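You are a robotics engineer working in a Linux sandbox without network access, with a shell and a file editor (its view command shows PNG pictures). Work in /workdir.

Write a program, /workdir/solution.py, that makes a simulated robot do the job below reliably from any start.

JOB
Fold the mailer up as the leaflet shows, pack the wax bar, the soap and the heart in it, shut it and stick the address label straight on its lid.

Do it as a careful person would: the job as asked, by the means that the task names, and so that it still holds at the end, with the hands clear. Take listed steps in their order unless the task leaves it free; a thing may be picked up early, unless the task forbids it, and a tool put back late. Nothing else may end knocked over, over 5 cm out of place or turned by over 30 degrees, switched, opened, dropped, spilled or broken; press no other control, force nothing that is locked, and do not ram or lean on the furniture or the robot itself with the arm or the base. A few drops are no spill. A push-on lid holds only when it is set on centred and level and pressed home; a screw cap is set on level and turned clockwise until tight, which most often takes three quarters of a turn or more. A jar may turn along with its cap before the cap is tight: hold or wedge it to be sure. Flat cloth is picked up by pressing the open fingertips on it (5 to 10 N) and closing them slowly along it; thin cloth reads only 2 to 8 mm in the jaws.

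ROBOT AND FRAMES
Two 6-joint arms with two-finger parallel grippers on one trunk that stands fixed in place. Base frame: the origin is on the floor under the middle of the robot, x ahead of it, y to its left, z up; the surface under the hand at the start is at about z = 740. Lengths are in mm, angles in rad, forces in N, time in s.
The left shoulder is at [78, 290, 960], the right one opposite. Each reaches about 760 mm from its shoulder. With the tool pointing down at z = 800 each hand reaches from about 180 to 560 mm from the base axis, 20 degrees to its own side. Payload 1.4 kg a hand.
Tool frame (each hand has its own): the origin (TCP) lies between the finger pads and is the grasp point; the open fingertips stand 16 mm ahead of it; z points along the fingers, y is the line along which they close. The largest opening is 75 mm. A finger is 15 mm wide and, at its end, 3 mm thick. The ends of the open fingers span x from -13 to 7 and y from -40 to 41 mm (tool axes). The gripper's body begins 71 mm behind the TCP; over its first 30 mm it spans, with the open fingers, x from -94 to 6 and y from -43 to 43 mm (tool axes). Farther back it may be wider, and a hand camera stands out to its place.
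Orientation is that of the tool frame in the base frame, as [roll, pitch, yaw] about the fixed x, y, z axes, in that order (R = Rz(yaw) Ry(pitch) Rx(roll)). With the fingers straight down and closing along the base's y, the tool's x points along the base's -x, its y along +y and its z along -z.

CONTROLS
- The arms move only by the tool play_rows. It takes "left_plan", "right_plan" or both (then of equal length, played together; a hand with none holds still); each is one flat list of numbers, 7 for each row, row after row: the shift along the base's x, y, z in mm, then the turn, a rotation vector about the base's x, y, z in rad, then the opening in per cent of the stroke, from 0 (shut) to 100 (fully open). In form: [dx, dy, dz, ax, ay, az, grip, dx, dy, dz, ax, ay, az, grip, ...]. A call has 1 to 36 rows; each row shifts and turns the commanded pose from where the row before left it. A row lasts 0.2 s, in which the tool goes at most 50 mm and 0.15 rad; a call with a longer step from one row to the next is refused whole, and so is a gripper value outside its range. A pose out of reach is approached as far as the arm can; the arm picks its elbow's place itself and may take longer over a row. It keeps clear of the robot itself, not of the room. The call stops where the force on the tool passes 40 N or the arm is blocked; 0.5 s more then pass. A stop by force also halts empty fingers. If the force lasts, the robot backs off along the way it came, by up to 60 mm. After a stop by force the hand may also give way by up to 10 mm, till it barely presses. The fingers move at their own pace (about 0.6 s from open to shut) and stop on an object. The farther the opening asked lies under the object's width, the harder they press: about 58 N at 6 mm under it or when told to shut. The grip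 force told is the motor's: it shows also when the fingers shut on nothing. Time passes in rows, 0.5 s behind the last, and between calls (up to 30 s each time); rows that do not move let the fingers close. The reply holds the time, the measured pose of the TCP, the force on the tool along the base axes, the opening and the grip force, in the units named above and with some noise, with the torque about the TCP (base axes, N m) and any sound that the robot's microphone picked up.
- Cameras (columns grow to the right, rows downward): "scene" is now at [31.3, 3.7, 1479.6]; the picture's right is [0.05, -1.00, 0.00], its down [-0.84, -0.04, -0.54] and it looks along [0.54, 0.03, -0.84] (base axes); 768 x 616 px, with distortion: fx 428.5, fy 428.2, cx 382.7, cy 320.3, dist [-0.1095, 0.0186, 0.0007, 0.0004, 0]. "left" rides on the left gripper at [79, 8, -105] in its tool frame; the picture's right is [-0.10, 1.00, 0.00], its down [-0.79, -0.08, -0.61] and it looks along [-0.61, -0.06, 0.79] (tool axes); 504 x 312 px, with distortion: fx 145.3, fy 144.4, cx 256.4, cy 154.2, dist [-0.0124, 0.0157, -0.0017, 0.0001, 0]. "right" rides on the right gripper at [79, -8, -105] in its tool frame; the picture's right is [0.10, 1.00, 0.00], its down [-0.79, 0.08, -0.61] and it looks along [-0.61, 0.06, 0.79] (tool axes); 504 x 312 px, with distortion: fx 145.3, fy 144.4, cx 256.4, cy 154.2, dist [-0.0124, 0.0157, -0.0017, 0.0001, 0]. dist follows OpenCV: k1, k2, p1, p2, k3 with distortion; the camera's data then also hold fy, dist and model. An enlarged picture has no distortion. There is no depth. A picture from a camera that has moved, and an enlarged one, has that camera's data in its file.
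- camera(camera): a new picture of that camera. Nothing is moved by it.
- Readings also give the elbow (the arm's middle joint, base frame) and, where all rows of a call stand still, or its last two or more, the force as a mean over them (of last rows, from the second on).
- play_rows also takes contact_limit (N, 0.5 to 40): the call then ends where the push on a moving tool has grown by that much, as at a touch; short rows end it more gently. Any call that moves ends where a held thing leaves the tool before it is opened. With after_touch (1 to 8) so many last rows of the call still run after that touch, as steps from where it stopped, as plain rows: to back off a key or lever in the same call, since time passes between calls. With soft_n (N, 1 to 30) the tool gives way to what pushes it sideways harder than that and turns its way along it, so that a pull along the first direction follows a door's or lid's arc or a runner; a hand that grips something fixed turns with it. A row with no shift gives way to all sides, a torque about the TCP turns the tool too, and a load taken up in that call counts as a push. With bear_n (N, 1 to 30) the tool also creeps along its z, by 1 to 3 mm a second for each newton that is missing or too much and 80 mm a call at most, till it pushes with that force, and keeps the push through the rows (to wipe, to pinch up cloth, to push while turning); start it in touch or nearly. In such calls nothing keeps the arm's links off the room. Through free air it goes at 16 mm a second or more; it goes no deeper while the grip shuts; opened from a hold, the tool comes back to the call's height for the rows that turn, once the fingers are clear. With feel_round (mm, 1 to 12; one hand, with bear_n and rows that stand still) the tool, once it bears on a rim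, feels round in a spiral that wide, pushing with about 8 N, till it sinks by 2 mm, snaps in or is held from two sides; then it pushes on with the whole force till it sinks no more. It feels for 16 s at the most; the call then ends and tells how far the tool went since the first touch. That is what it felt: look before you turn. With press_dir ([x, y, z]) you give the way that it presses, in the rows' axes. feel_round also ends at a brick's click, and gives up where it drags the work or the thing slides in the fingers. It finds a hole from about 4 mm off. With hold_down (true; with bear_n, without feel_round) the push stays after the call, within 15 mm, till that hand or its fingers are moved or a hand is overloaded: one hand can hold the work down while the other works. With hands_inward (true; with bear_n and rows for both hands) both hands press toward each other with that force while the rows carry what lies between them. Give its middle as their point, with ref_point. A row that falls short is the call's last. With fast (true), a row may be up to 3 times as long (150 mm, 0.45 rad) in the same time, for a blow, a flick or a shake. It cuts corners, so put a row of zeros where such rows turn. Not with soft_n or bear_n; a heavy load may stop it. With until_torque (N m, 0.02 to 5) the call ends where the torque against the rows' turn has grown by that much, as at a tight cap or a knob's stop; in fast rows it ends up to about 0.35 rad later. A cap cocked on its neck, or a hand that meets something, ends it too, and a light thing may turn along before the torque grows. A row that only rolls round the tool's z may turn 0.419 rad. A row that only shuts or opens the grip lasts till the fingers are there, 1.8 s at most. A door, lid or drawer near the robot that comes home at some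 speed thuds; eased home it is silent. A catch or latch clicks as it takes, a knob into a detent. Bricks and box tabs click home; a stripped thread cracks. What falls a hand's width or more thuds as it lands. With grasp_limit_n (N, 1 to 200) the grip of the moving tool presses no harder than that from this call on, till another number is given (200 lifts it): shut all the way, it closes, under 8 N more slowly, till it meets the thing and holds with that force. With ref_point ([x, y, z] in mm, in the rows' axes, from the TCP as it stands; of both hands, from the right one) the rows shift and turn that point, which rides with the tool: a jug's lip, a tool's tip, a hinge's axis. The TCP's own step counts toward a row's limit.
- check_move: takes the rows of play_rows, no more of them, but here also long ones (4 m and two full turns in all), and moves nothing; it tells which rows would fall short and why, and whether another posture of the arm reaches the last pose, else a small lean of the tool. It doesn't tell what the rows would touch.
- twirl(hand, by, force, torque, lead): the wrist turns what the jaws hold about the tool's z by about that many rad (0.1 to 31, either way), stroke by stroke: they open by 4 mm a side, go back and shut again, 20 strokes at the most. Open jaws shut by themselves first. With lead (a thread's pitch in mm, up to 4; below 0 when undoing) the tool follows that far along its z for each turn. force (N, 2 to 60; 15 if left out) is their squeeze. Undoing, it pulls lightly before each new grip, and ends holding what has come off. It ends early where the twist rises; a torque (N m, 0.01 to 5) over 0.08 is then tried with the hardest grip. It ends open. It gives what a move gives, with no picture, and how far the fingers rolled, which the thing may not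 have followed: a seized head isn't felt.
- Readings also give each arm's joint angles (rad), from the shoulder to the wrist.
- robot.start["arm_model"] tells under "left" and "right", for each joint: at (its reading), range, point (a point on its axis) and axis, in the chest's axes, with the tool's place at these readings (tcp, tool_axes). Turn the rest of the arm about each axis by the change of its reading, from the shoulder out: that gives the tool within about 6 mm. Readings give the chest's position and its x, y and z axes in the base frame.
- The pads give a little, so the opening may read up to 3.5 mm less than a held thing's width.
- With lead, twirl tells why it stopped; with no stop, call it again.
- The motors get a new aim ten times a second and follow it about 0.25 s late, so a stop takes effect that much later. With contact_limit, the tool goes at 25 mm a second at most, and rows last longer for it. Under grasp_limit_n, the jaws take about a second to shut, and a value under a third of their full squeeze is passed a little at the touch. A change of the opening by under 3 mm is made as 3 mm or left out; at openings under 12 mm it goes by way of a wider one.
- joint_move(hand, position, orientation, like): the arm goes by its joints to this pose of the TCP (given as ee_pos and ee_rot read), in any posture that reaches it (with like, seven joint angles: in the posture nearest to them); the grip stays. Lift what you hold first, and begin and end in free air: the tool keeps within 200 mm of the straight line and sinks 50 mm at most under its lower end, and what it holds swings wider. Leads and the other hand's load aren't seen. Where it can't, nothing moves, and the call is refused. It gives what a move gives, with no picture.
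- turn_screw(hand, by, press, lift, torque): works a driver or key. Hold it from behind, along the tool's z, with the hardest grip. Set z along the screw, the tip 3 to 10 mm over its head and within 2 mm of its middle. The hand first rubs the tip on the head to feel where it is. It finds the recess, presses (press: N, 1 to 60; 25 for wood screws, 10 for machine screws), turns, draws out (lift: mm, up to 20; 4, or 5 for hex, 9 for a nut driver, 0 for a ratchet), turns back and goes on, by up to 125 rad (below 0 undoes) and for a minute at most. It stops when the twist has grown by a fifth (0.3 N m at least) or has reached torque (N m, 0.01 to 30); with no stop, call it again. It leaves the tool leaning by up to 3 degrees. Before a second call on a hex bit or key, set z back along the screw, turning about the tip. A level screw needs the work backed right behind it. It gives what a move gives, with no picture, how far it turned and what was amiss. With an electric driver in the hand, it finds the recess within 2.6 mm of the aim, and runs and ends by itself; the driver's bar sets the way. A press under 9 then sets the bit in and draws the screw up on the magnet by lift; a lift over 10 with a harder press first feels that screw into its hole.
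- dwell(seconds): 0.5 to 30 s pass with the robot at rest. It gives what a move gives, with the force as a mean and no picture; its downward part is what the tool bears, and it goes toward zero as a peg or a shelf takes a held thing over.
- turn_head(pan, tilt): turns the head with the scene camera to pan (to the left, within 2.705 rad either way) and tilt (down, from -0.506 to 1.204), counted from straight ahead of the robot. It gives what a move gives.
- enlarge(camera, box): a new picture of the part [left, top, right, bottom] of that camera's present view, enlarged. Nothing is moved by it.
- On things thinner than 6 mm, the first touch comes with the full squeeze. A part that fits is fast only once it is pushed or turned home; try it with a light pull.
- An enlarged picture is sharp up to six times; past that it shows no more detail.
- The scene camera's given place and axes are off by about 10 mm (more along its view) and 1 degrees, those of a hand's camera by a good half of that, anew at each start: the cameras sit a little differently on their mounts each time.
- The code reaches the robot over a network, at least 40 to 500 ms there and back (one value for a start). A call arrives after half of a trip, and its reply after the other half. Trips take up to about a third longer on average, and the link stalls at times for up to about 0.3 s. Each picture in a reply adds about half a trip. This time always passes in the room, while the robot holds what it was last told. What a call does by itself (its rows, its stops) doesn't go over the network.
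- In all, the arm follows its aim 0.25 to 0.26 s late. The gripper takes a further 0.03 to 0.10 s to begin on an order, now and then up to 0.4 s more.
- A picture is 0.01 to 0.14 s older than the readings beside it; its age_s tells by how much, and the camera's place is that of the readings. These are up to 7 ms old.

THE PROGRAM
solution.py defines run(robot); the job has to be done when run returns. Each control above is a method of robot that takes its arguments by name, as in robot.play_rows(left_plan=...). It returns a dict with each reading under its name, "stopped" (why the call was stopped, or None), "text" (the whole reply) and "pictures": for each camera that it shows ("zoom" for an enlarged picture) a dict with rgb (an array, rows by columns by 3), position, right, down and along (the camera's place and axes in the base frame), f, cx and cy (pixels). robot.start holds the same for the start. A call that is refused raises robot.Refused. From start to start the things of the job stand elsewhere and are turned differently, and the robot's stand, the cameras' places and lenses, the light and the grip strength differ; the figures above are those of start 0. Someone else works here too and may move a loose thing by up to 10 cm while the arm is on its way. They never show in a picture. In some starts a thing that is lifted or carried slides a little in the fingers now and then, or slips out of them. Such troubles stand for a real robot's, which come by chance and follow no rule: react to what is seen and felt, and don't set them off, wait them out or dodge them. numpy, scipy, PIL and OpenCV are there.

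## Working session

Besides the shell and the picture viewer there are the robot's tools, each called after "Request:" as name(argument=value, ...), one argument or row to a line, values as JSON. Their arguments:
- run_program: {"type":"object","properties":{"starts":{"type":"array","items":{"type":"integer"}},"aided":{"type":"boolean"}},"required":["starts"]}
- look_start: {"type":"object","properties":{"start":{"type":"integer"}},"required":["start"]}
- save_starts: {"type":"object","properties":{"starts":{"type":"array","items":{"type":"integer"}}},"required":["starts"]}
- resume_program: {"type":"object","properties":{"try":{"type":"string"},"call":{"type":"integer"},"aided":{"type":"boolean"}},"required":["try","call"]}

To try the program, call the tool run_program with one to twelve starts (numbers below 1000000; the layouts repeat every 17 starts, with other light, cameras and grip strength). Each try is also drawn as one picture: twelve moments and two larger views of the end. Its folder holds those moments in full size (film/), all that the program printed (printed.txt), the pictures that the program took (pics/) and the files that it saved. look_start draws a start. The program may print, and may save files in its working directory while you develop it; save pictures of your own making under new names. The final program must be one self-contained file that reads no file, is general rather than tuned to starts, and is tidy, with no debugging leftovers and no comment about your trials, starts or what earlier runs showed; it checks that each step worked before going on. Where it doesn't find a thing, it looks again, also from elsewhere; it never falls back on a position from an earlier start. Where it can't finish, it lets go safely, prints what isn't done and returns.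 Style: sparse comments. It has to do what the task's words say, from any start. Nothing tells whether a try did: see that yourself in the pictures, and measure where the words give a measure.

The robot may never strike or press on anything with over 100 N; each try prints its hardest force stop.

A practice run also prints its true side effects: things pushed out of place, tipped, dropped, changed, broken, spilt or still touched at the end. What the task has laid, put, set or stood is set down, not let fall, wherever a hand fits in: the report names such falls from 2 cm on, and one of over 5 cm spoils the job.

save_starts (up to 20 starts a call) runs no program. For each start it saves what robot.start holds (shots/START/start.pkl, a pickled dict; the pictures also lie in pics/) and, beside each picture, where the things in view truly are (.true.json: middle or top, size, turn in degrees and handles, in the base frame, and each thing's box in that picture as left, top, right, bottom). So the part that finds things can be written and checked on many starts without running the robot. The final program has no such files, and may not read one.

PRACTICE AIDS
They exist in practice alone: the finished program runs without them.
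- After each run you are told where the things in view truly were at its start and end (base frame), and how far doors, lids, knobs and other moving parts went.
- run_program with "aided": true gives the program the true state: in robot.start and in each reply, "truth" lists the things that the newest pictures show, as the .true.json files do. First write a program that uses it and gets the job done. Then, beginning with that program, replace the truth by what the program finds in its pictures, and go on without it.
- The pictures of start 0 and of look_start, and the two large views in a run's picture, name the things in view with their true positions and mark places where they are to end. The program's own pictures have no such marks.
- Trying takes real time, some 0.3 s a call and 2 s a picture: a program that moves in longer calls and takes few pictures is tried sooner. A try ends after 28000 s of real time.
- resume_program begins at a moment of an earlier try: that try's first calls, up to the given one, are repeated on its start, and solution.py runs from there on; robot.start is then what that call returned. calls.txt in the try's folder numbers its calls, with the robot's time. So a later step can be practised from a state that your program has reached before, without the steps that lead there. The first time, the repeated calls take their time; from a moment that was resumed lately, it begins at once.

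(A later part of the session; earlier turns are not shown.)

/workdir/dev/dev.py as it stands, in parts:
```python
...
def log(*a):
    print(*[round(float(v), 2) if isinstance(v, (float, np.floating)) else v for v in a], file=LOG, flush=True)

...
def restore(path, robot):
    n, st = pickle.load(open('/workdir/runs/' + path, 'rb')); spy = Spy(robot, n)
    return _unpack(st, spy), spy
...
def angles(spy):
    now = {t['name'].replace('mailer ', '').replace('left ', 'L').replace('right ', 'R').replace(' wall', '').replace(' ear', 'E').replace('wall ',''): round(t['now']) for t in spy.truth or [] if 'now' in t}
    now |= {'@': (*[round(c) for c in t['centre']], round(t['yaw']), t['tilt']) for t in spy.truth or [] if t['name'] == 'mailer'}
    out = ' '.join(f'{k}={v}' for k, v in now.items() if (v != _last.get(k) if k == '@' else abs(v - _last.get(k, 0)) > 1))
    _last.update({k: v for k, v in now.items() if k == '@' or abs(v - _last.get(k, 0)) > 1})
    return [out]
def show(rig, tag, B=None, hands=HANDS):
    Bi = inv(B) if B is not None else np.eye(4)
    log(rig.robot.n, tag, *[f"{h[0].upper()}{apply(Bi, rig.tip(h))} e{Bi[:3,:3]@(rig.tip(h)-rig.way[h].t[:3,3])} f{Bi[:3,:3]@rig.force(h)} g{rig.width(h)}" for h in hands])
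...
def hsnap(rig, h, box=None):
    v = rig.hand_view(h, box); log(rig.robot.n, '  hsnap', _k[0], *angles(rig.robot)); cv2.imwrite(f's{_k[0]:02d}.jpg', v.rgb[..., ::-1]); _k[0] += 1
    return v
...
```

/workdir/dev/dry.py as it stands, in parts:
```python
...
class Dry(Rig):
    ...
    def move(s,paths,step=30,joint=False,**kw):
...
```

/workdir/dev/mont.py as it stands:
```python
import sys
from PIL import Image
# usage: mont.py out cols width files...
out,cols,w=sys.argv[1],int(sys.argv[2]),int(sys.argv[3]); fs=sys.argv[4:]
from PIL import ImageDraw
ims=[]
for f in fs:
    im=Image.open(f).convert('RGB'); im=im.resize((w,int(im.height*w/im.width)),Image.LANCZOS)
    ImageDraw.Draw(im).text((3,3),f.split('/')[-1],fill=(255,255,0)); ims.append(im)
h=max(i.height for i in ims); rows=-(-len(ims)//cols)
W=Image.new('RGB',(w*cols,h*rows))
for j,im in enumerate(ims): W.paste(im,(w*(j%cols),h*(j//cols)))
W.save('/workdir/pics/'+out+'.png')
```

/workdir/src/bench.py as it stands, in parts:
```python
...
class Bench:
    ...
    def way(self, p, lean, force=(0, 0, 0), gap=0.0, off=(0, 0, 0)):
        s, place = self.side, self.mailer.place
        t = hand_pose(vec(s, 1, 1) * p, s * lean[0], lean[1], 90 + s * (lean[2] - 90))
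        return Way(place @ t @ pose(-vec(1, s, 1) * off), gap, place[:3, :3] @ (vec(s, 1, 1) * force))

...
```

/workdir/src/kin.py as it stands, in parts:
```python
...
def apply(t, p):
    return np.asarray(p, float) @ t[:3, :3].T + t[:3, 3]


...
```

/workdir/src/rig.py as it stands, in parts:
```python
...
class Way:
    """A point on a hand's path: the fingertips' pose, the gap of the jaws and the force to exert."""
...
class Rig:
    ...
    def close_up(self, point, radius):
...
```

```bash
cd /workdir && cat src/rig.py src/model.py dev/dev.py dev/e21.py dev/b.sh dev/l.sh
```

```text
# Hand poses are those of the fingertips' end, 16 mm ahead of the TCP.
TIP = pose((0, 0, 16.0))
DEG = math.pi / 180
PARK = {h: pose((240, 450 * SIDE[h], 960), turn(Z, 35 * SIDE[h]) @ DOWN) for h in HANDS}


class GiveUp(Exception):
    pass


def frame(z, y):
    z = unit(z)
    y = unit(y - z * np.dot(y, z))
    return np.column_stack([np.cross(y, z), y, z])


def blend(a, b, s):
    return pose(a[:3, 3] * (1 - s) + b[:3, 3] * s, rot(rotvec(b[:3, :3] @ a[:3, :3].T) * s) @ a[:3, :3])


def shifted(t, d):
    return pose(t[:3, 3] + d, t[:3, :3])


class Arm:
    """One arm's true kinematics: joint offsets, sag, the base's and the camera's mounting."""

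    SPREAD = vec(1, 2, 2, 5, 2, 1.5, 25, 6, 10, 1, 1, 1, 5, 5, 5, 0.7, 0.7, 0.7, 0.1, 0.1, 0.3, 0.5)
    EXPECTED = np.concatenate([np.zeros(18), (0.03, -0.05, 0.5, 1.0)])

    def __init__(self, hand):
        self.hand = hand
        self.x = self.EXPECTED.copy()
        self.mount = None
        self.shots = []
        self.tip_ray = None

    def load(self, q):
        t, p, a = chain(self.hand, q)
        masses = ((1.2, (p[1] + p[2]) / 2), (1.0, (p[2] + p[3]) / 2), (0.45, p[4]), (0.4, p[5]), (0.7, apply(t, (-40, 0, -90))))
        m, c = vec(*[m for m, _ in masses]), vec(*[c for _, c in masses])
        return vec(*[9.81e-3 * np.cross(m[j - 1:] @ (c[j - 1:] - p[j]), -Z) @ a[j] for j in range(1, 5)])

    def base(self, x):
        foot = pose((60, 300 * SIDE[self.hand], 919))
        return foot @ nudge(np.concatenate([x[6:9], x[9:12] * DEG])) @ inv(foot)

    def slack(self, x, load):
        return (x[:6] + np.concatenate([[0], x[18:22] * load, [0]])) * DEG

    def tip(self, q, x=None, load=None):
        x = self.x if x is None else x
        return self.base(x) @ chain(self.hand, q + self.slack(x, self.load(q) if load is None else load))[0] @ TIP

    def lens(self, x=None):
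        x = self.x if x is None else x
        return self.mount @ nudge(np.concatenate([x[12:15], x[15:18] * DEG]))

    def joints(self, t):
        """Joint readings that put the fingertips at t, and the room left to the joints' limits."""
        q, room = solve_arm(self.hand, inv(self.base(self.x)) @ t @ inv(TIP))
        q = q - self.slack(self.x, self.load(q))
        return q, min(room + 0.1 if room > -0.1 and q[2] > 0.25 else room, (q - Q_MIN).min(), (Q_MAX - q).min())

    def lever(self, q):
        """Joint torques in N m for each newton that the fingertips exert."""
        t, p, a = chain(self.hand, q)
        return np.cross(a, (t @ TIP)[:3, 3] - p) / 1000

    def fit(self):
        def error(x):
            lens, out = self.lens(x), [0.5 * (x - self.EXPECTED) / self.SPREAD]
            for q, load, seen, _ in self.shots:
                t, s = self.tip(q, x, load), seen @ inv(lens)
                out += [t[:3, 3] - s[:3, 3], cv2.Rodrigues(t[:3, :3] @ s[:3, :3].T)[0].ravel() * 3 / DEG]
            if self.tip_ray is not None:
                v = apply(inv(lens), (5.5, 0, 0))
                out.append((v[:2] - self.tip_ray * v[2]) * (3, 1))
            return np.concatenate(out)

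        fit = optimize.least_squares(error, self.x, loss="soft_l1", x_scale=self.SPREAD, max_nfev=12)
        self.x = fit.x
        return np.linalg.norm(fit.fun[22:22 + 6 * len(self.shots)].reshape(-1, 6), axis=1)


class Way:
    """A point on a hand's path: the fingertips' pose, the gap of the jaws and the force to exert."""

    def __init__(self, t=None, gap=None, force=(0, 0, 0)):
        self.t, self.gap, self.force = t, gap, np.asarray(force, float)

    def after(self, last):
        return Way(last.t if self.t is None else self.t, last.gap if self.gap is None else self.gap, self.force)


class Rig:
    """Moves both hands to true poses and takes pictures whose cameras are placed truly."""

    GAIN = vec(80, 80, 80, 10, 10, 10)
    FLEX = vec(0, 0.03, 0.03, 0.7, 0.9, 0.9) * DEG
    STICTION = vec(0.2, 0.3, 0.3, 0.22, 0.2, 0.2) * DEG

    def __init__(self, robot):
        self.robot = robot
        self.reply = robot.start
        self.arm = {h: Arm(h) for h in HANDS}
        self.way, self.sent, self.aim, self.lead = {}, {}, {}, {}
        self.scene_fix = np.eye(4)
        self.scene = None
        self.sounds = ""
        for h in HANDS:
            self.rest(h, self.width(h))
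            self.arm[h].mount = inv(self.reading(h) @ TIP) @ View(robot.start["pictures"][h]).given

    def rest(self, hand, gap):
        self.way[hand], self.sent[hand] = Way(self.at(hand), gap), self.reading(hand)
        self.aim[hand], self.lead[hand] = self.joints(hand), np.zeros(6)

    def reading(self, hand):
        return pose(self.reply[hand + "_ee_pos"], Rotation.from_euler("xyz", self.reply[hand + "_ee_rot"]).as_matrix())

    def joints(self, hand):
        return solve_arm(hand, self.reading(hand))[0]

    def at(self, hand):
        q = self.joints(hand)
        return self.arm[hand].tip(q - self.FLEX * self.GAIN * (self.aim.get(hand, q) - q))

    def tip(self, hand):
        return self.at(hand)[:3, 3]

    def width(self, hand):
        return self.reply[hand + "_grip_width"]

    def force(self, hand):
        """What the fingertips exert, from how far the joints trail their aim."""
        q = self.joints(hand)
        return np.linalg.lstsq(self.arm[hand].lever(q) / self.GAIN[:, None], self.aim[hand] - q, rcond=None)[0]

    def legs(self, paths):
        paths = {h: p if isinstance(p, list) else [p] for h, p in paths.items() if p is not None}
        here = {h: self.way[h] for h in paths}
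        for i in range(max(map(len, paths.values()))):
            ways = {h: p[min(i, len(p) - 1)] for h, p in paths.items()}
            there = {h: (w if isinstance(w, Way) else Way(w)).after(here[h]) for h, w in ways.items()}
            yield here, there
            here = there

    def move(self, paths, step=30.0, **options):
        """Goes straight from point to point of each hand's path, by step mm a row. Tells whether it got to the end."""
        rows = []
        for here, there in self.legs(paths):
            n = max(max(np.linalg.norm(b.t[:3, 3] - here[h].t[:3, 3]) / step, np.linalg.norm(b.force - here[h].force) / 3,
                        np.linalg.norm(rotvec(b.t[:3, :3] @ here[h].t[:3, :3].T)) / min(0.13, 0.03 + 0.007 * step))
                    for h, b in there.items())
            n = max(1, math.ceil(n - 1e-6))
            for s in np.arange(1, n + 1) / n:
                rows.append({h: Way(blend(here[h].t, b.t, s), here[h].gap * (1 - s) + b.gap * s, here[h].force * (1 - s) + b.force * s)
                             for h, b in there.items()})
        return self.play(rows, **options)

    def travel(self, paths):
        """Goes through free air from point to point by the joints, so that every pose on the way can be reached."""
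        rows = []
        for here, there in self.legs(paths):
            ends = {h: [np.clip(self.arm[h].joints(w[h].t)[0], Q_MIN + 0.02, Q_MAX - 0.02) for w in (here, there)] for h in here}
            n = math.ceil(max(np.abs((b - a) / (0.09, 0.1, 0.1, 0.12, 0.12, 0.13)).max() for a, b in ends.values()) + 1e-6)
            for s in np.arange(1, n + 1) / n:
                rows.append({h: Way(self.arm[h].tip(a + (b - a) * s), there[h].gap) for h, (a, b) in ends.items()})
        return self.play(rows)

    def play(self, rows, **options):
        hands, steps = list(rows[0]), []
        sent, aim, lead = dict(self.sent), dict(self.aim), dict(self.lead)
        for row in rows:
            last, d = dict(sent), {}
            for h, way in row.items():
                q = self.arm[h].joints(way.t)[0]
                q = q + self.arm[h].lever(q) @ way.force * (1 / self.GAIN + self.FLEX)
                aim[h], lead[h] = q, np.clip(lead[h] + 2 * (q - aim[h]), -self.STICTION, self.STICTION)
                sent[h] = chain(h, q + lead[h])[0]
                d[h] = np.concatenate([sent[h][:3, 3] - last[h][:3, 3], rotvec(sent[h][:3, :3] @ last[h][:3, :3].T)])
            n = math.ceil(max(max(np.linalg.norm(v[:3]) / 49, np.linalg.norm(v[3:]) / 0.147, 1e-3) for v in d.values()))
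            steps += [{h: (d[h] / n, row[h], blend(last[h], sent[h], (k + 1) / n), aim[h], lead[h]) for h in hands} for k in range(n)]
        for i in range(0, len(steps), 36):
            part = steps[i:i + 36]
            plans = {h + "_plan": [float(v) for s in part for v in (*s[h][0], np.clip(s[h][1].gap / 0.75, 0, 100))] for h in hands}
            self.heard(self.robot.play_rows(**plans, **options))
            for h in hands:
                _, self.way[h], self.sent[h], self.aim[h], self.lead[h] = part[-1][h]
            if self.reply["stopped"] or "out of reach" in self.reply["text"]:
                for h in hands:
                    self.rest(h, self.way[h].gap)
                return False
        return True

    def settle(self, hand, target, within=1.0, axes=np.eye(3), tries=3):
        """Shifts the aim until the fingertips are at the target along the given axes."""
        for _ in range(tries):
            miss = (target - self.tip(hand)) @ axes.T @ axes
            if np.linalg.norm(miss) < within:
                break
            way = self.way[hand]
            self.move({hand: Way(shifted(way.t, 0.8 * miss), force=way.force)})

    def heard(self, reply):
        self.reply = reply
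        self.sounds += " ".join(s for s in reply["text"].split("\n") if "click" in s or "thud" in s)

    def grip(self, hand, gap, **options):
        self.move({hand: Way(gap=gap, force=self.way[hand].force)}, **options)

    def scene_view(self):
        self.scene = View(self.robot.camera(camera="scene")["pictures"]["scene"])
        self.scene.pose = self.scene.given @ self.scene_fix
        return self.scene

    def close_up(self, point, radius):
        s = self.scene
        uv = s.project(point)
        half = radius * s.f[0] / np.linalg.norm(point - s.pose[:3, 3]) * vec(1, s.h / s.w)
        box = np.clip(np.concatenate([uv - half, uv + half]), 0, (s.w, s.h, s.w, s.h))
        view = View(self.robot.enlarge(camera="scene", box=[int(v) for v in box])["pictures"]["zoom"])
        view.pose = s.pose
        return view

    def hand_view(self, hand, box=None):
        if box is None:
            view = View(self.robot.camera(camera=hand)["pictures"][hand])
        else:
            view = View(self.robot.enlarge(camera=hand, box=box)["pictures"]["zoom"])
        view.pose = self.at(hand) @ self.arm[hand].lens()
        return view

    def look_at(self, point):
        d = point - vec(30, 0, 1480)
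        pan, tilt = math.atan2(d[1], d[0]), math.atan2(-d[2], math.hypot(d[0], d[1]))
        self.heard(self.robot.turn_head(pan=pan, tilt=min(tilt, 1.2)))
        return self.scene_view()


class Panel:
    """A stiff piece of the mailer, with its crease, in the flat blank's coordinates."""

    def __init__(self, parent, hinge, out, corners):
        self.parent = parent
        c = vec(*corners)
        self.corners = c if cv2.contourArea(np.float32(c), True) > 0 else c[::-1]
        # The crease's frame: x runs out along the flat panel, y along the crease, z up.
        self.crease = pose((*hinge, CARD / 2), frame(Z, np.cross(Z, (*out, 0))))
        side = np.roll(self.corners, -1, 0) - self.corners
        self.normals = side[:, ::-1] * (1, -1) / np.linalg.norm(side, axis=1, keepdims=True)
        self.offsets = (self.normals * self.corners).sum(1)
        lo, hi = self.corners.min(0), self.corners.max(0)
        grid = np.mgrid[lo[0] + 3:hi[0]:8, lo[1] + 3:hi[1]:8].reshape(2, -1).T
        dots = np.concatenate([self.corners, along_polygon(self.corners, 5, 0)[0], grid[self.beyond(grid) < 0]])
        self.dots = np.column_stack([dots, np.full(len(dots), CARD / 2)])
        self.rim, along = along_polygon(self.corners, 4.0, 1.5)
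        self.rim_along = np.column_stack([along, np.zeros(len(along))])
        self.face = grid[self.beyond(grid) < -4][::3]

    def beyond(self, p):
        return (p[..., :2] @ self.normals.T - self.offsets).max(-1)


def make_panels():
    def both(half):
        return flat_outline(vec(*half))

    panels = {"floor": Panel(None, (0, 0), (1, 0), both([(98.25, -59), (98.25, 59)])),
              "front": Panel("floor", (0, -59), (0, -1), both([(94.8, -121.3), (94.8, -59)])),
              "back": Panel("floor", (0, 59), (0, 1), both([(94.8, 59), (94.8, 122)])),
              "lid": Panel("back", (0, 122), (0, 1), both([(87.05, 122), (87.05, 236.9)])),
              "tuck": Panel("lid", (0, 236.9), (0, 1), both([(82.5, 236.9), (82.2, 272), (80.2, 281), (75, 288), (68, 292), (59, 293.5)]))}
    ear = vec((94.8, 63), (146.5, 63), (149.5, 66), (149.5, 104), (124, 117.5), (94.8, 119.5))
    wing = vec((87.05, 124), (97, 126.6), (106.5, 131), (115, 138), (123, 146), (132.2, 158.6), (141, 173.8), (141, 211), (87.05, 230))
    for hand in HANDS:
        s = -SIDE[hand]
        for name, parent, x, y, corners in (
                ("front ear", "front", 94.8, -91, ear * (1, -1)), ("back ear", "back", 94.8, 91, ear), ("wing", "lid", 87.05, 192, wing),
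                ("outer", "floor", 98.25, 0, [(98.25, -60.1), (161.3, -60.1), (161.3, 60.1), (98.25, 60.1)]),
                ("top", hand + " outer", 161.3, 0, [(161.3, -56), (168.1, -55.7), (168.1, 55.7), (161.3, 56)]),
                ("inner", hand + " top", 168.1, 0, [(168.1, -55.7), (229, -53), (229, 53), (168.1, 55.7)])):
            panels[hand + " " + name] = Panel(parent, (s * x, y), (s, 0), vec(*corners) * (s, 1))
    return panels


PANELS = make_panels()


class Mailer:
    """Where the mailer lies and how far each crease is folded, in degrees."""

    def __init__(self, place, angles=None):
        self.place = place
        self.angle = dict.fromkeys(PANELS, 0.0) | (angles or {})

    def bent(self, angles):
        return Mailer(self.place, self.angle | angles)

    def poses(self):
        out = {None: self.place}
        for name, p in PANELS.items():
            out[name] = out[p.parent] @ p.crease @ pose((0, 0, 0), turn(Y, -self.angle[name])) @ inv(p.crease)
        return out

    def crease(self, name):
        return self.poses()[PANELS[name].parent] @ PANELS[name].crease

    def dots(self, names=PANELS):
        poses = self.poses()
        return np.concatenate([apply(poses[n], PANELS[n].dots) for n in names])


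def hull(points):
    """Planes that bound the points: the hull's faces, and more that cut its sharp corners."""
    ways = vec(*[unit(d) for d in np.mgrid[-1:2, -1:2, -1:2].reshape(3, -1).T if d.any()])
    planes = np.concatenate([spatial.ConvexHull(points).equations, np.column_stack([ways, -(points @ ways.T).max(0)])])
    return np.unique(planes.round(4), axis=0)


def brick(xs, ys, zs):
    return vec(*[(x, y, z) for x in xs for y in ys for z in zs])


FINGER_CUTS = [brick((6, x), (0, y), (z,)) for x, y, z in ((-5, 2, 0), (-31, 5.5, -25), (-64, 15, -50), (-94, 24, -60), (-94, 24, -72))]
FINGER = [np.concatenate(pair) for pair in zip(FINGER_CUTS, FINGER_CUTS[1:])]
BODY = [brick((-94, 6), (-45, 45), (-72, -97)), brick((61, 97), (-26, 26), (-102, -140)), brick((0, 70), (-14, 14), (-105, -135))]
FINGER_HULLS, BODY_HULLS = [hull(p) for p in FINGER], [hull(p) for p in BODY]


def to_segment(points, a, b):
    s = np.clip((points - a) @ (b - a) / ((b - a) @ (b - a)), 0, 1)
    return np.linalg.norm(points - a - s[:, None] * (b - a), axis=1)


class Shape:
    """The room that one arm takes up with its fingertips at t."""

    def __init__(self, arm, t, gap=0.0):
        q, self.room = arm.joints(t)
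        self.t, self.gap = t, gap
        p = apply(t @ inv(chain(arm.hand, q)[0] @ TIP), chain(arm.hand, q)[1])
        self.links = [(apply(t, (-44, 0, -110)), p[4], 33), (p[4], p[3], 43), (p[3], p[2], 45), (p[2], p[1], 50)]

    def distance(self, points, fingers=True):
        """How far each point is from the arm."""
        v = apply(inv(self.t), points)
        d = [(v @ h[:, :3].T + h[:, 3]).max(1) for h in BODY_HULLS]
        if fingers:
            v[:, 1] = np.abs(v[:, 1]) - self.gap / 2
            d += [(v @ h[:, :3].T + h[:, 3]).max(1) for h in FINGER_HULLS]
        return np.min(d + [to_segment(points, a, b) - r for a, b, r in self.links], 0)

    def parts(self):
        fingers = [(p + (0, self.gap / 2, 0)) * (1, s, 1) for p in FINGER for s in (1, -1)]
        return [(apply(self.t, p), 0) for p in fingers + BODY] + [(vec(a, b), r) for a, b, r in self.links]

    def balls(self):
        finger = np.concatenate(FINGER_CUTS) + (0, self.gap / 2, 0)
        corners = apply(self.t, np.concatenate([finger, finger * (1, -1, 1), brick((-94, -44, 6), (-45, 0, 45), (-72, -97)), BODY[1]]))
        balls = [(*(a + (b - a) * s), r) for a, b, r in self.links for s in np.linspace(0, 1, 5)]
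        return np.concatenate([np.column_stack([corners, np.zeros(len(corners))]), balls])

    def apart(self, other):
        return min((a.distance(b[:, :3]) - b[:, 3]).min() for a, b in ((self, other.balls()), (other, self.balls())))

    def off_table(self):
        b = np.delete(self.balls(), np.r_[0:8, 20:28], 0)
        return (b[:, 2] - b[:, 3]).min() - TABLE

    def off_trunk(self):
        b = self.balls()[:-7]
        return (np.linalg.norm(np.maximum(np.abs(b[:, :3] - (0, 0, 800)) - (165, 500, 50), 0), axis=1) - b[:, 3]).min()


def hand_pose(p, lean_x, lean_y, spin):
    """Fingertips at p, the camera toward the bearing spin, and the wrist then leaned toward x and y, in degrees."""
    return pose(p, rot(vec(-lean_y, lean_x, 0) * DEG) @ turn(Z, spin + 180) @ DOWN)

import os, sys, pickle, traceback
np.set_printoptions(precision=1, suppress=True, linewidth=200)
LOG = open('log.txt', 'w')
def log(*a):
    print(*[round(float(v), 2) if isinstance(v, (float, np.floating)) else v for v in a], file=LOG, flush=True)

class Spy:
    def __init__(s, robot, n=0):
        s._r = robot; s.n = n; s.truth = robot.start.get('truth'); s.start = robot.start; s.Refused = robot.Refused; s.t = 0
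    def __getattr__(s, k):
        f = getattr(s._r, k)
        def g(**kw):
            s.n += 1
            r = f(**kw)
            if r.get('truth'): s.truth = r['truth']
            s.t = r.get('time_s', s.t)
            if r.get('stopped'): log('   STOP', s.n, r['stopped'][:150])
            if k == 'play_rows':
                for l in r['text'].split('\n'):
                    if not l.startswith(('time_s', 'left_', 'right_', 'chest', 'head pan', 'left joints', 'right joints', 'stopped', 'stops so far')): log('   TEXT', s.n, l[:170])
            return r
        return g

def _pack(o):
    if isinstance(o, Spy): return ('@robot',)
    if type(o) is globals().get(type(o).__name__) and type(o).__module__ == __name__ and hasattr(o, '__dict__'):
        return ('@obj', type(o).__name__, {k: _pack(v) for k, v in o.__dict__.items()})
    if isinstance(o, dict): return {k: _pack(v) for k, v in o.items() if k not in ('pictures',)}
    if isinstance(o, list): return [_pack(v) for v in o]
    return o
def _unpack(o, robot):
    if isinstance(o, tuple) and len(o) and isinstance(o[0], str) and o[0] == '@robot': return robot
    if isinstance(o, tuple) and len(o) and isinstance(o[0], str) and o[0] == '@obj':
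        x = object.__new__(globals()[o[1]]); x.__dict__.update({k: _unpack(v, robot) for k, v in o[2].items()}); return x
    if isinstance(o, dict): return {k: _unpack(v, robot) for k, v in o.items()}
    if isinstance(o, list): return [_unpack(v, robot) for v in o]
    return o
def checkpoint(name, state, spy):
    log('CHECKPOINT', name, 'call', spy.n, 't', spy.t)
    pickle.dump((spy.n, _pack(state)), open(f'cp_{name}.pkl', 'wb'))
def restore(path, robot):
    n, st = pickle.load(open('/workdir/runs/' + path, 'rb')); spy = Spy(robot, n)
    return _unpack(st, spy), spy
_last = {}
def angles(spy):
    now = {t['name'].replace('mailer ', '').replace('left ', 'L').replace('right ', 'R').replace(' wall', '').replace(' ear', 'E').replace('wall ',''): round(t['now']) for t in spy.truth or [] if 'now' in t}
    now |= {'@': (*[round(c) for c in t['centre']], round(t['yaw']), t['tilt']) for t in spy.truth or [] if t['name'] == 'mailer'}
    out = ' '.join(f'{k}={v}' for k, v in now.items() if (v != _last.get(k) if k == '@' else abs(v - _last.get(k, 0)) > 1))
    _last.update({k: v for k, v in now.items() if k == '@' or abs(v - _last.get(k, 0)) > 1})
    return [out]
def show(rig, tag, B=None, hands=HANDS):
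    Bi = inv(B) if B is not None else np.eye(4)
    log(rig.robot.n, tag, *[f"{h[0].upper()}{apply(Bi, rig.tip(h))} e{Bi[:3,:3]@(rig.tip(h)-rig.way[h].t[:3,3])} f{Bi[:3,:3]@rig.force(h)} g{rig.width(h)}" for h in hands])
def brief(m):
    return f"[{m.place[0,3]:.1f} {m.place[1,3]:.1f} {yaw_of(m.place):.1f}] "+' '.join(f"{k.replace('left ','L').replace('right ','R').replace(' ear','E')}={v:.1f}" for k,v in m.angle.items() if abs(v)>0.05)
_k = [0]
def snap(rig, p, rad=200, tag=''):
    v = rig.close_up(np.asarray(p, float), rad); log(rig.robot.n, '  snap', _k[0], tag, *angles(rig.robot)); cv2.imwrite(f's{_k[0]:02d}.jpg', v.rgb[..., ::-1]); _k[0] += 1
    return v
def hsnap(rig, h, box=None):
    v = rig.hand_view(h, box); log(rig.robot.n, '  hsnap', _k[0], *angles(rig.robot)); cv2.imwrite(f's{_k[0]:02d}.jpg', v.rgb[..., ::-1]); _k[0] += 1
    return v
def overlay(view, m, hidden=None):
    im = view.rgb.copy()
    e = Edges(view, m, PANELS, np.zeros((view.h, view.w), np.float32) if hidden is None else hidden)
    if hidden is not None: im[hidden > .5] //= 2
    for p, ev in zip(e.uv, e.evidence()): cv2.circle(im, tuple(np.int32(p * 8)), 12, (255, 255, 0) if ev > .5 else (255, 0, 255), -1, cv2.LINE_AA, 3)
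    return im
def keep(im):
    cv2.imwrite(f's{_k[0]:02d}.jpg', im[..., ::-1]); _k[0] += 1
def S(b, tag, p=(0, 20, 50), rad=230):
    show(b.rig, tag, b.mailer.place); snap(b.rig, apply(b.mailer.place, p), rad)
def recentre(b):
    rig=b.rig; d=np.append(np.mean([a.x[6:8] for a in rig.arm.values()],0),0)
    for h,a in rig.arm.items(): a.x[6:9]-=d; rig.way[h]=Way(shifted(rig.way[h].t,-d),rig.way[h].gap,rig.way[h].force)
    rig.scene.pose=shifted(rig.scene.pose,-d); rig.scene_fix=inv(rig.scene.given)@rig.scene.pose; b.mailer.place=shifted(b.mailer.place,-d)
def P(b,tag):
    out=[]
    for p in ((0,70,50),(0,-62,40),(95*b.side,0,60)): b.rig.close_up(apply(b.mailer.place,p),25); out+=angles(b.rig.robot)
    show(b.rig,tag+' '+' '.join(out),b.mailer.place)
DEEP=False
def run(robot):
    global DEEP
    (b,),robot=restore('048_start4/cp_S0.pkl',robot); rig=b.rig; DEEP=True
    b.mailer=b.mailer.bent({'left outer':45,'left top':25,'left inner':25})
    b.look(('outer',20,90),('top+inner',0,70))
    press_ears(b); roll_side(b)
    checkpoint('S1',[b],robot)
    b.leave(R); b.park(); b.look(('outer',20,100),('top+inner',0,100),('front',70,100),('back',55,100))
#!/bin/bash
cd /workdir; cat $(cat dev/order.txt) dev/dev.py "$@" > solution.py; python3 -m py_compile solution.py
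#!/bin/bash
# last run: log + montage of snaps.  l.sh cols width [glob]
cd /workdir; d=$(ls -d runs/* | tail -1); echo $d; sed -E "s/'[A-Za-z ]+': -?1([,}])/\1/g; s/\{[, ]*/{/; s/(, )+/, /g; s/ g0.0//g; s/'//g" $d/log.txt | cut -c1-230; ls $d/s*.jpg >/dev/null 2>&1 && python3 dev/mont.py a ${1:-4} ${2:-400} $d/${3:-s*}.jpg
```

```bash
cd /workdir && dev/l.sh 4 400 | tail -40; ls runs/050_start4; ls start0/pics; ls pics
```

```text
runs/050_start4
look 0.9 [400.2 3.9 -88.8] front=79.5 back=64.7 lid=-0.4 tuck=-0.4 LfrontE=96.1 LbackE=92.6 Louter=50.9 Ltop=31.4 Linner=23.6 RfrontE=95.1 RbackE=92.0 Linner=29 Ltop=26 Louter=51 LfrontE=95 RfrontE=95 @=(411, 6, 741, -88, 0)
go right 6 0.0
289 ears RfrontE=92 RbackE=94 front=84 back=84   L[-449.7 -153.   221.2] e[-0.4 -2.1  1.2] f[ 0.1 -0.  -0.7] R[71.9 -1.9 49.5] e[-4.1 -3.9  1.5] f[ 0.2  0.5 -5.8] g32.2
293 rest back=79 front=80   L[-449.8 -153.   221.2] e[-0.5 -2.1  1.2] f[ 0.1 -0.  -0.7] R[73.3  2.8 73.9] e[-2.7  0.8  1.9] f[ 0.2  0.3 -0.1] g74.1
297 ears RbackE=89 back=90 front=85   L[-449.8 -153.   221.3] e[-0.5 -2.1  1.3] f[ 0.1 -0.  -0.8] R[73.6  3.3 52.4] e[-2.4  1.3  2.4] f[  0.   -0.  -10.2] g43.6
299 cup L[-78.  -37.1  69.6] e[ 1.3 -2.1  0.6] f[ 1.3  0.  -1. ] g55.5 R[73.8  3.4 52.4] e[-2.2  1.4  2.4] f[ -0.    0.  -10.2] g43.6
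300   snap 1  Ltop=34 Linner=33 Louter=90 LbackE=92
302 fold Ltop=43 Linner=42 L[-76.4 -37.4  59.5] e[ 0.8 -2.4 -2. ] f[ 0.8 -0.  -1.8] g55.5
304 fold Ltop=51 Linner=48 L[-75.7 -37.5  53.3] e[ 0.8 -2.5  0.2] f[ 1.6  0.4 -3.2] g52.5
306 fold Ltop=61 Linner=52 @=(411, 4, 741, -88, 0) L[-76.  -37.   46.6] e[ 1.4 -2.   1.8] f[ 2.1  0.7 -4. ] g46.9
308 fold Ltop=71 Linner=56 @=(411, 3, 741, -89, 0) L[-77.1 -35.4  40.1] e[ 2.7 -0.4  3.2] f[ 1.9  0.7 -4.4] g41.2
310 fold LfrontE=92 Linner=61 Ltop=83 @=(411, 2, 741, -89, 0) L[-79.9 -35.3  32.5] e[ 3.7 -0.3  2.1] f[ 1.2  0.5 -3.7] g32.9
312 fold LfrontE=90 Linner=65 RbackE=87 Ltop=96 LbackE=90 @=(411, 1, 741, -89, 0) L[-85.6 -34.2  26.8] e[2.6 0.8 0.9] f[ 0.9 -0.  -2.9] g22.2
312 over L[-85.6 -34.2  26.8] e[2.6 0.8 0.9] f[ 0.9 -0.  -2.9] g22.2 R[77.2  4.3 49.3] e[ 1.2  2.3 -0.7] f[-0.3 -0.3 -9.6] g43.8
313   snap 2  
CHECKPOINT over call 313 t 487.4
317 in    L[-84.8 -35.8  28.3] e[10.2 -0.8  8.3] f[-0.1  1.1 -6. ] g20.8 R[77.2  4.5 49.3] e[ 1.2  2.5 -0.7] f[-0.3 -0.4 -9.5] g43.9
321 squeezed    L[-84.7 -35.8  28.4] e[10.3 -0.8  8.4] f[-0.2  1.1 -6. ] g20.8 R[77.2  4.5 49.3] e[ 1.2  2.5 -0.7] f[-0.3 -0.4 -9.5] g43.8
325 down    L[-85.9 -35.   27.7] e[ 9.1  0.  15.7] f[  0.1   1.8 -18.3] g20.8 R[77.3  4.7 49.2] e[ 1.3  2.7 -0.8] f[-0.3 -0.4 -9.5] g43.8
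325 down L[-85.9 -35.   27.7] e[ 9.1  0.  15.7] f[  0.1   1.8 -18.3] g20.8 R[77.3  4.7 49.2] e[ 1.3  2.7 -0.8] f[-0.3 -0.4 -9.5] g43.8
326   snap 3  
330 off RbackE=75 Router=3 Ltop=56 Linner=38 back=88 front=92 Louter=51 @=(408, -3, 746, -90, 3)   L[-162.4  -39.8  116.5] e[-0.9 -1.1  0.2] f[ 0.8  0.3 -0.4] g73.5 R[81.5  4.6 43.7] e[ 5.5  2.6 -6.3] f[-0.4 -0.8 -7.9] g43.9
CHECKPOINT S1 call 330 t 499.9
look 0.83 [397.3 -6.6 -91.1] front=79.4 back=78.5 lid=-0.4 tuck=-0.4 LfrontE=96.1 LbackE=92.6 Louter=50.5 Ltop=51.3 Linner=43.9 RfrontE=95.1 RbackE=92.0 RfrontE=89 Router=0 @=(408, -5, 741, -91, 0)
calls.txt
cp_S1.pkl
cp_over.pkl
film
film.png
log.txt
pics
printed.txt
s00.jpg
s01.jpg
s02.jpg
s03.jpg
s04.jpg
solution.py
000_left.json
000_left.png
000_right.json
000_right.png
000_scene.json
000_scene.png
a.png
m0.png
m12.png
m6.png
o0.png
o1.png
```

```bash
cd /workdir && python3 -c "
import cv2,numpy as np
a=[cv2.imread(f'runs/050_start4/s0{i}.jpg') for i in (2,3)]
cv2.imwrite('pics/a.png',np.hstack(a))
print(a[0].shape)"
```

```text
(614, 768, 3)
```

View /workdir/pics/a.png

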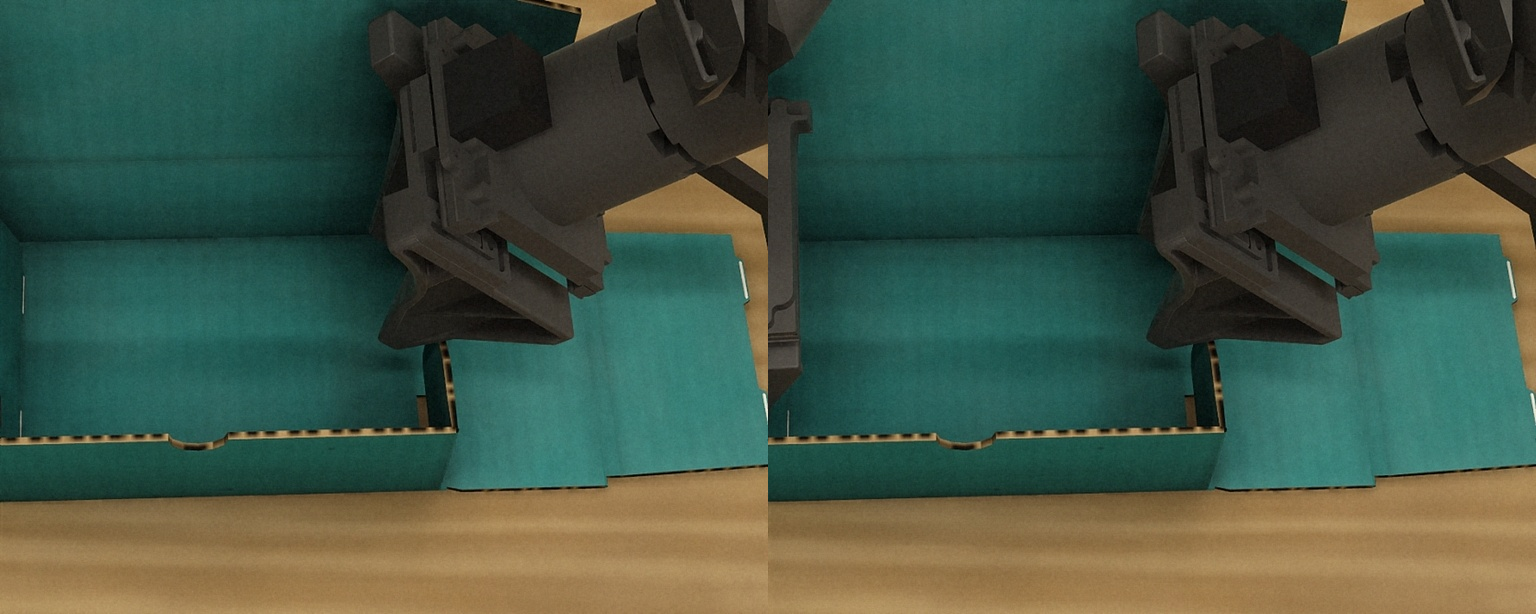

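```bash
cd /workdir && cat >> dev/dev.py <<'E'
def Q(b,tag,p=None,hands=None):
    b.rig.close_up(apply(b.mailer.place,(92*b.side,0,50) if p is None else p),25)
    show(b.rig,tag+' '+angles(b.rig.robot)[0],b.mailer.place,hands or [b.worker])
E
cat > dev/e22.py <<'E'
def run(robot):
    (b,),robot=restore('050_start4/cp_over.pkl',robot); rig=b.rig; h=b.worker
    def at(gap,z,f=0,lean=0): return b.way((96-gap/2,-35,z),(lean,-10,-90),(0,0,-f),gap)
    Q(b,'start')
    rig.move({h:[at(36,26,0,5),at(38,14)]},5); Q(b,'low')
    for g in (32,26,21,17,13,9):
        rig.move({h:[at(g,14)]*3},3,grasp_limit_n=20); Q(b,'g%d'%g)
    rig.move({h:[at(9,14),Way(gap=0)]},3); Q(b,'shut'); hsnap(rig,b.holder)
    for f in (10,20,30):
        rig.move({h:[Way(at(9,12).t,0,(0,0,-f))]},3); Q(b,'f%d'%f)
    rig.move({h:[Way(rig.at(h),0)]},3); Q(b,'f0')
    rig.move({h:[Way(gap=18)]*3},3); Q(b,'open')
    rig.move({h:[Way(gap=28)]*3},3); Q(b,'open'); hsnap(rig,b.holder)
    log(rig.sounds)
E
dev/b.sh dev/e22.py
```

```text
(no output)
```

Request:
resume_program(
  try="runs/050_start4",
  call=313,
  aided=true,
)

```text
start 4: the program ran to its end; ended at 515 s after 31 calls; force stops 0; side effects: none; picture: runs/051_start4/film.png
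truly, at the start (base frame, mm): mailer middle [386.0, -65.0, 741.0], turned -15.0 degrees; wax bar middle [228.0, 450.0, 748.0], turned -87.0 degrees; mailer inside top [387.0, -61.0, 743.0], turned -15.0 degrees; soap middle [506.0, 306.0, 748.0], turned 0.0 degrees; heart middle [272.0, 283.0, 748.0], turned 176.0 degrees; address label middle [385.0, -379.0, 815.0], turned -63.0 degrees; mailer front wall middle [364.0, -153.0, 741.0], turned to 0.0 degrees (shut 90.0, open 0.0); mailer left lid wing middle [325.0, 137.0, 741.0], turned to 0.0 degrees (shut 90.0, open 0.0); mailer left front ear middle [247.0, -121.0, 741.0], turned to -0.0 degrees (shut 90.0, open 0.0); mailer left outer wall middle [261.0, -33.0, 741.0], turned to -0.0 degrees (shut 90.0, open 0.0); mailer tuck flap middle [453.0, 191.0, 741.0], turned to -0.0 degrees (shut 90.0, open 0.0); mailer left wall top middle [227.0, -24.0, 741.0], turned to 0.0 degrees (shut 90.0, open 0.0); mailer lid middle [431.0, 109.0, 741.0], turned to -0.0 degrees (shut 90.0, open 0.0); mailer back wall middle [409.0, 23.0, 741.0], turned to -0.0 degrees (shut 90.0, open 0.0); mailer left inner wall middle [194.0, -15.0, 741.0], turned to 0.0 degrees (shut 90.0, open 0.0); mailer left back ear middle [291.0, 52.0, 741.0], turned to 0.0 degrees (shut 90.0, open 0.0)
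truly, at the end (base frame, mm): mailer middle [414.0, -1.0, 742.0], turned -88.0 degrees; wax bar middle [228.0, 450.0, 748.0], turned -87.0 degrees; mailer inside top [418.0, -1.0, 743.0], turned -88.0 degrees; soap middle [506.0, 306.0, 748.0], turned 0.0 degrees; heart middle [272.0, 283.0, 748.0], turned 176.0 degrees; address label middle [385.0, -379.0, 815.0], turned -63.0 degrees; mailer left front ear middle [374.0, 93.0, 775.0], turned to 89.5 degrees (shut 90.0, open 0.0); mailer left inner wall middle [410.0, 90.0, 775.0], turned to 103.2 degrees (shut 90.0, open 0.0); mailer left outer wall middle [410.0, 98.0, 773.0], turned to 89.7 degrees (shut 90.0, open 0.0); mailer right back ear middle [454.0, -96.0, 775.0], turned to 87.2 degrees (shut 90.0, open 0.0); mailer right front ear middle [381.0, -96.0, 775.0], turned to 91.5 degrees (shut 90.0, open 0.0); mailer left wall top middle [410.0, 94.0, 805.0], turned to 75.9 degrees (shut 90.0, open 0.0); mailer right outer wall middle [419.0, -131.0, 741.0], turned to -0.0 degrees (shut 90.0, open 0.0); mailer front wall middle [351.0, -3.0, 773.0], turned to 83.2 degrees (shut 90.0, open 0.0); mailer right lid wing middle [493.0, -108.0, 862.0], turned to 0.0 degrees (shut 90.0, open 0.0); mailer right wall top middle [421.0, -166.0, 742.0], turned to 0.1 degrees (shut 90.0, open 0.0)
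truly, parts that move: mailer front wall turns from 90 (shut) to 0 (open) degrees: 0 at the start, 0 to 86.3 on the way, 83.2 at the end; mailer left lid wing turns from 90 (shut) to 0 (open) degrees: 0 at the start, 0 to 0 on the way, 0 at the end; mailer left front ear turns from 90 (shut) to 0 (open) degrees: -0 at the start, -0 to 95.2 on the way, 89.5 at the end; mailer left outer wall turns from 90 (shut) to 0 (open) degrees: -0 at the start, -0 to 90.4 on the way, 89.7 at the end; mailer tuck flap turns from 90 (shut) to 0 (open) degrees: -0 at the start, -0 to 0.3 on the way, 0.3 at the end; mailer left wall top turns from 90 (shut) to 0 (open) degrees: 0 at the start, 0 to 96.9 on the way, 75.9 at the end; mailer lid turns from 90 (shut) to 0 (open) degrees: -0 at the start, -0.7 to 0.2 on the way, -0.6 at the end; mailer back wall turns from 90 (shut) to 0 (open) degrees: -0 at the start, -0 to 90.4 on the way, 90.4 at the end
```

```bash
cd /workdir && dev/l.sh 2 500
```

```text
runs/051_start4
314 start LfrontE=90 Louter=89 Linner=65 RbackE=87 Ltop=96 RfrontE=91 LbackE=90 front=86 @=(411, 1, 741, -89, 0) L[-85.6 -34.2  26.8] e[2.6 0.8 0.9] f[ 0.9 -0.  -2.9] g22.2
316 low Linner=56 L[-78.1 -35.2  18.7] e[-1.1 -0.2  4.7] f[ 0.4  0.1 -2.4] g36.3
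318 g32 Linner=58 @=(411, 1, 741, -88, 0) L[-81.  -33.9  17.5] e[-1.   1.1  3.5] f[ 0.3 -0.1 -1.7] g32.2
   STOP 319 stopped in row 3 (left hand): the held thing left the tool; the commanded pose is now the measured one
320 g26 Linner=67 @=(411, 0, 742, -88, 0) L[-83.3 -35.1  17.6] e[ 0.1  0.1 -0.1] f[0. 0. 0.] g25.2
322 g21 Linner=77 Ltop=88 front=84 @=(411, -1, 741, -89, 0) L[-83.5 -34.   17. ] e[2. 1. 3.] f[-0.2  0.4 -1.6] g22.3
324 g17 Linner=87 Ltop=81 @=(412, -2, 742, -89, 0) L[-83.2 -33.5  17.4] e[4.3 1.5 3.4] f[-0.5  0.3 -1.6] g19.9
326 g13 Linner=102 Ltop=72 @=(412, -3, 742, -89, 0) L[-85.4 -33.3  17.3] e[4.1 1.7 3.3] f[-0.8  0.1 -1.3] g14.7
   STOP 327 stopped in row 3 (left hand): the held thing left the tool; the commanded pose is now the measured one
328 g9 Linner=109 Ltop=70 @=(413, -2, 742, -88, 0) L[-88.3 -32.4  17.3] e[-0.5 -0.1 -0.2] f[0. 0. 0.] g9.0
330 shut @=(414, -1, 742, -88, 0) L[-88.  -33.3  17.2] e[3.5 1.7 3.2] f[-0.2 -0.  -1.3] g8.8
331   hsnap 0 
333 f10  L[-88.5 -32.8  16.6] e[3.  2.2 4.6] f[  0.    0.2 -12.2] g8.8
335 f20 Ltop=72 L[-88.1 -33.   16. ] e[3.4 2.  4. ] f[  0.1   0.2 -21.9] g8.8
337 f30 Linner=106 Ltop=74 L[-91.1 -37.2  10.6] e[ 0.4 -2.2 -1.4] f[ -0.5  -0.2 -29.4] g8.8
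339 f0 Linner=104 Ltop=76 @=(414, -1, 741, -88, 0) L[-87.7 -33.3  16.6] e[3.4 3.9 6. ] f[ 0.4 -0.  -2.9] g8.8
341 open @=(414, -1, 742, -88, 0) L[-86.9 -33.1  16.9] e[4.2 4.1 6.3] f[ 0.1  0.1 -3. ] g17.8
343 open  L[-87.1 -33.6  16.8] e[4.  3.5 6.2] f[ 0.1  0.2 -3. ] g27.8
344   hsnap 1 
```

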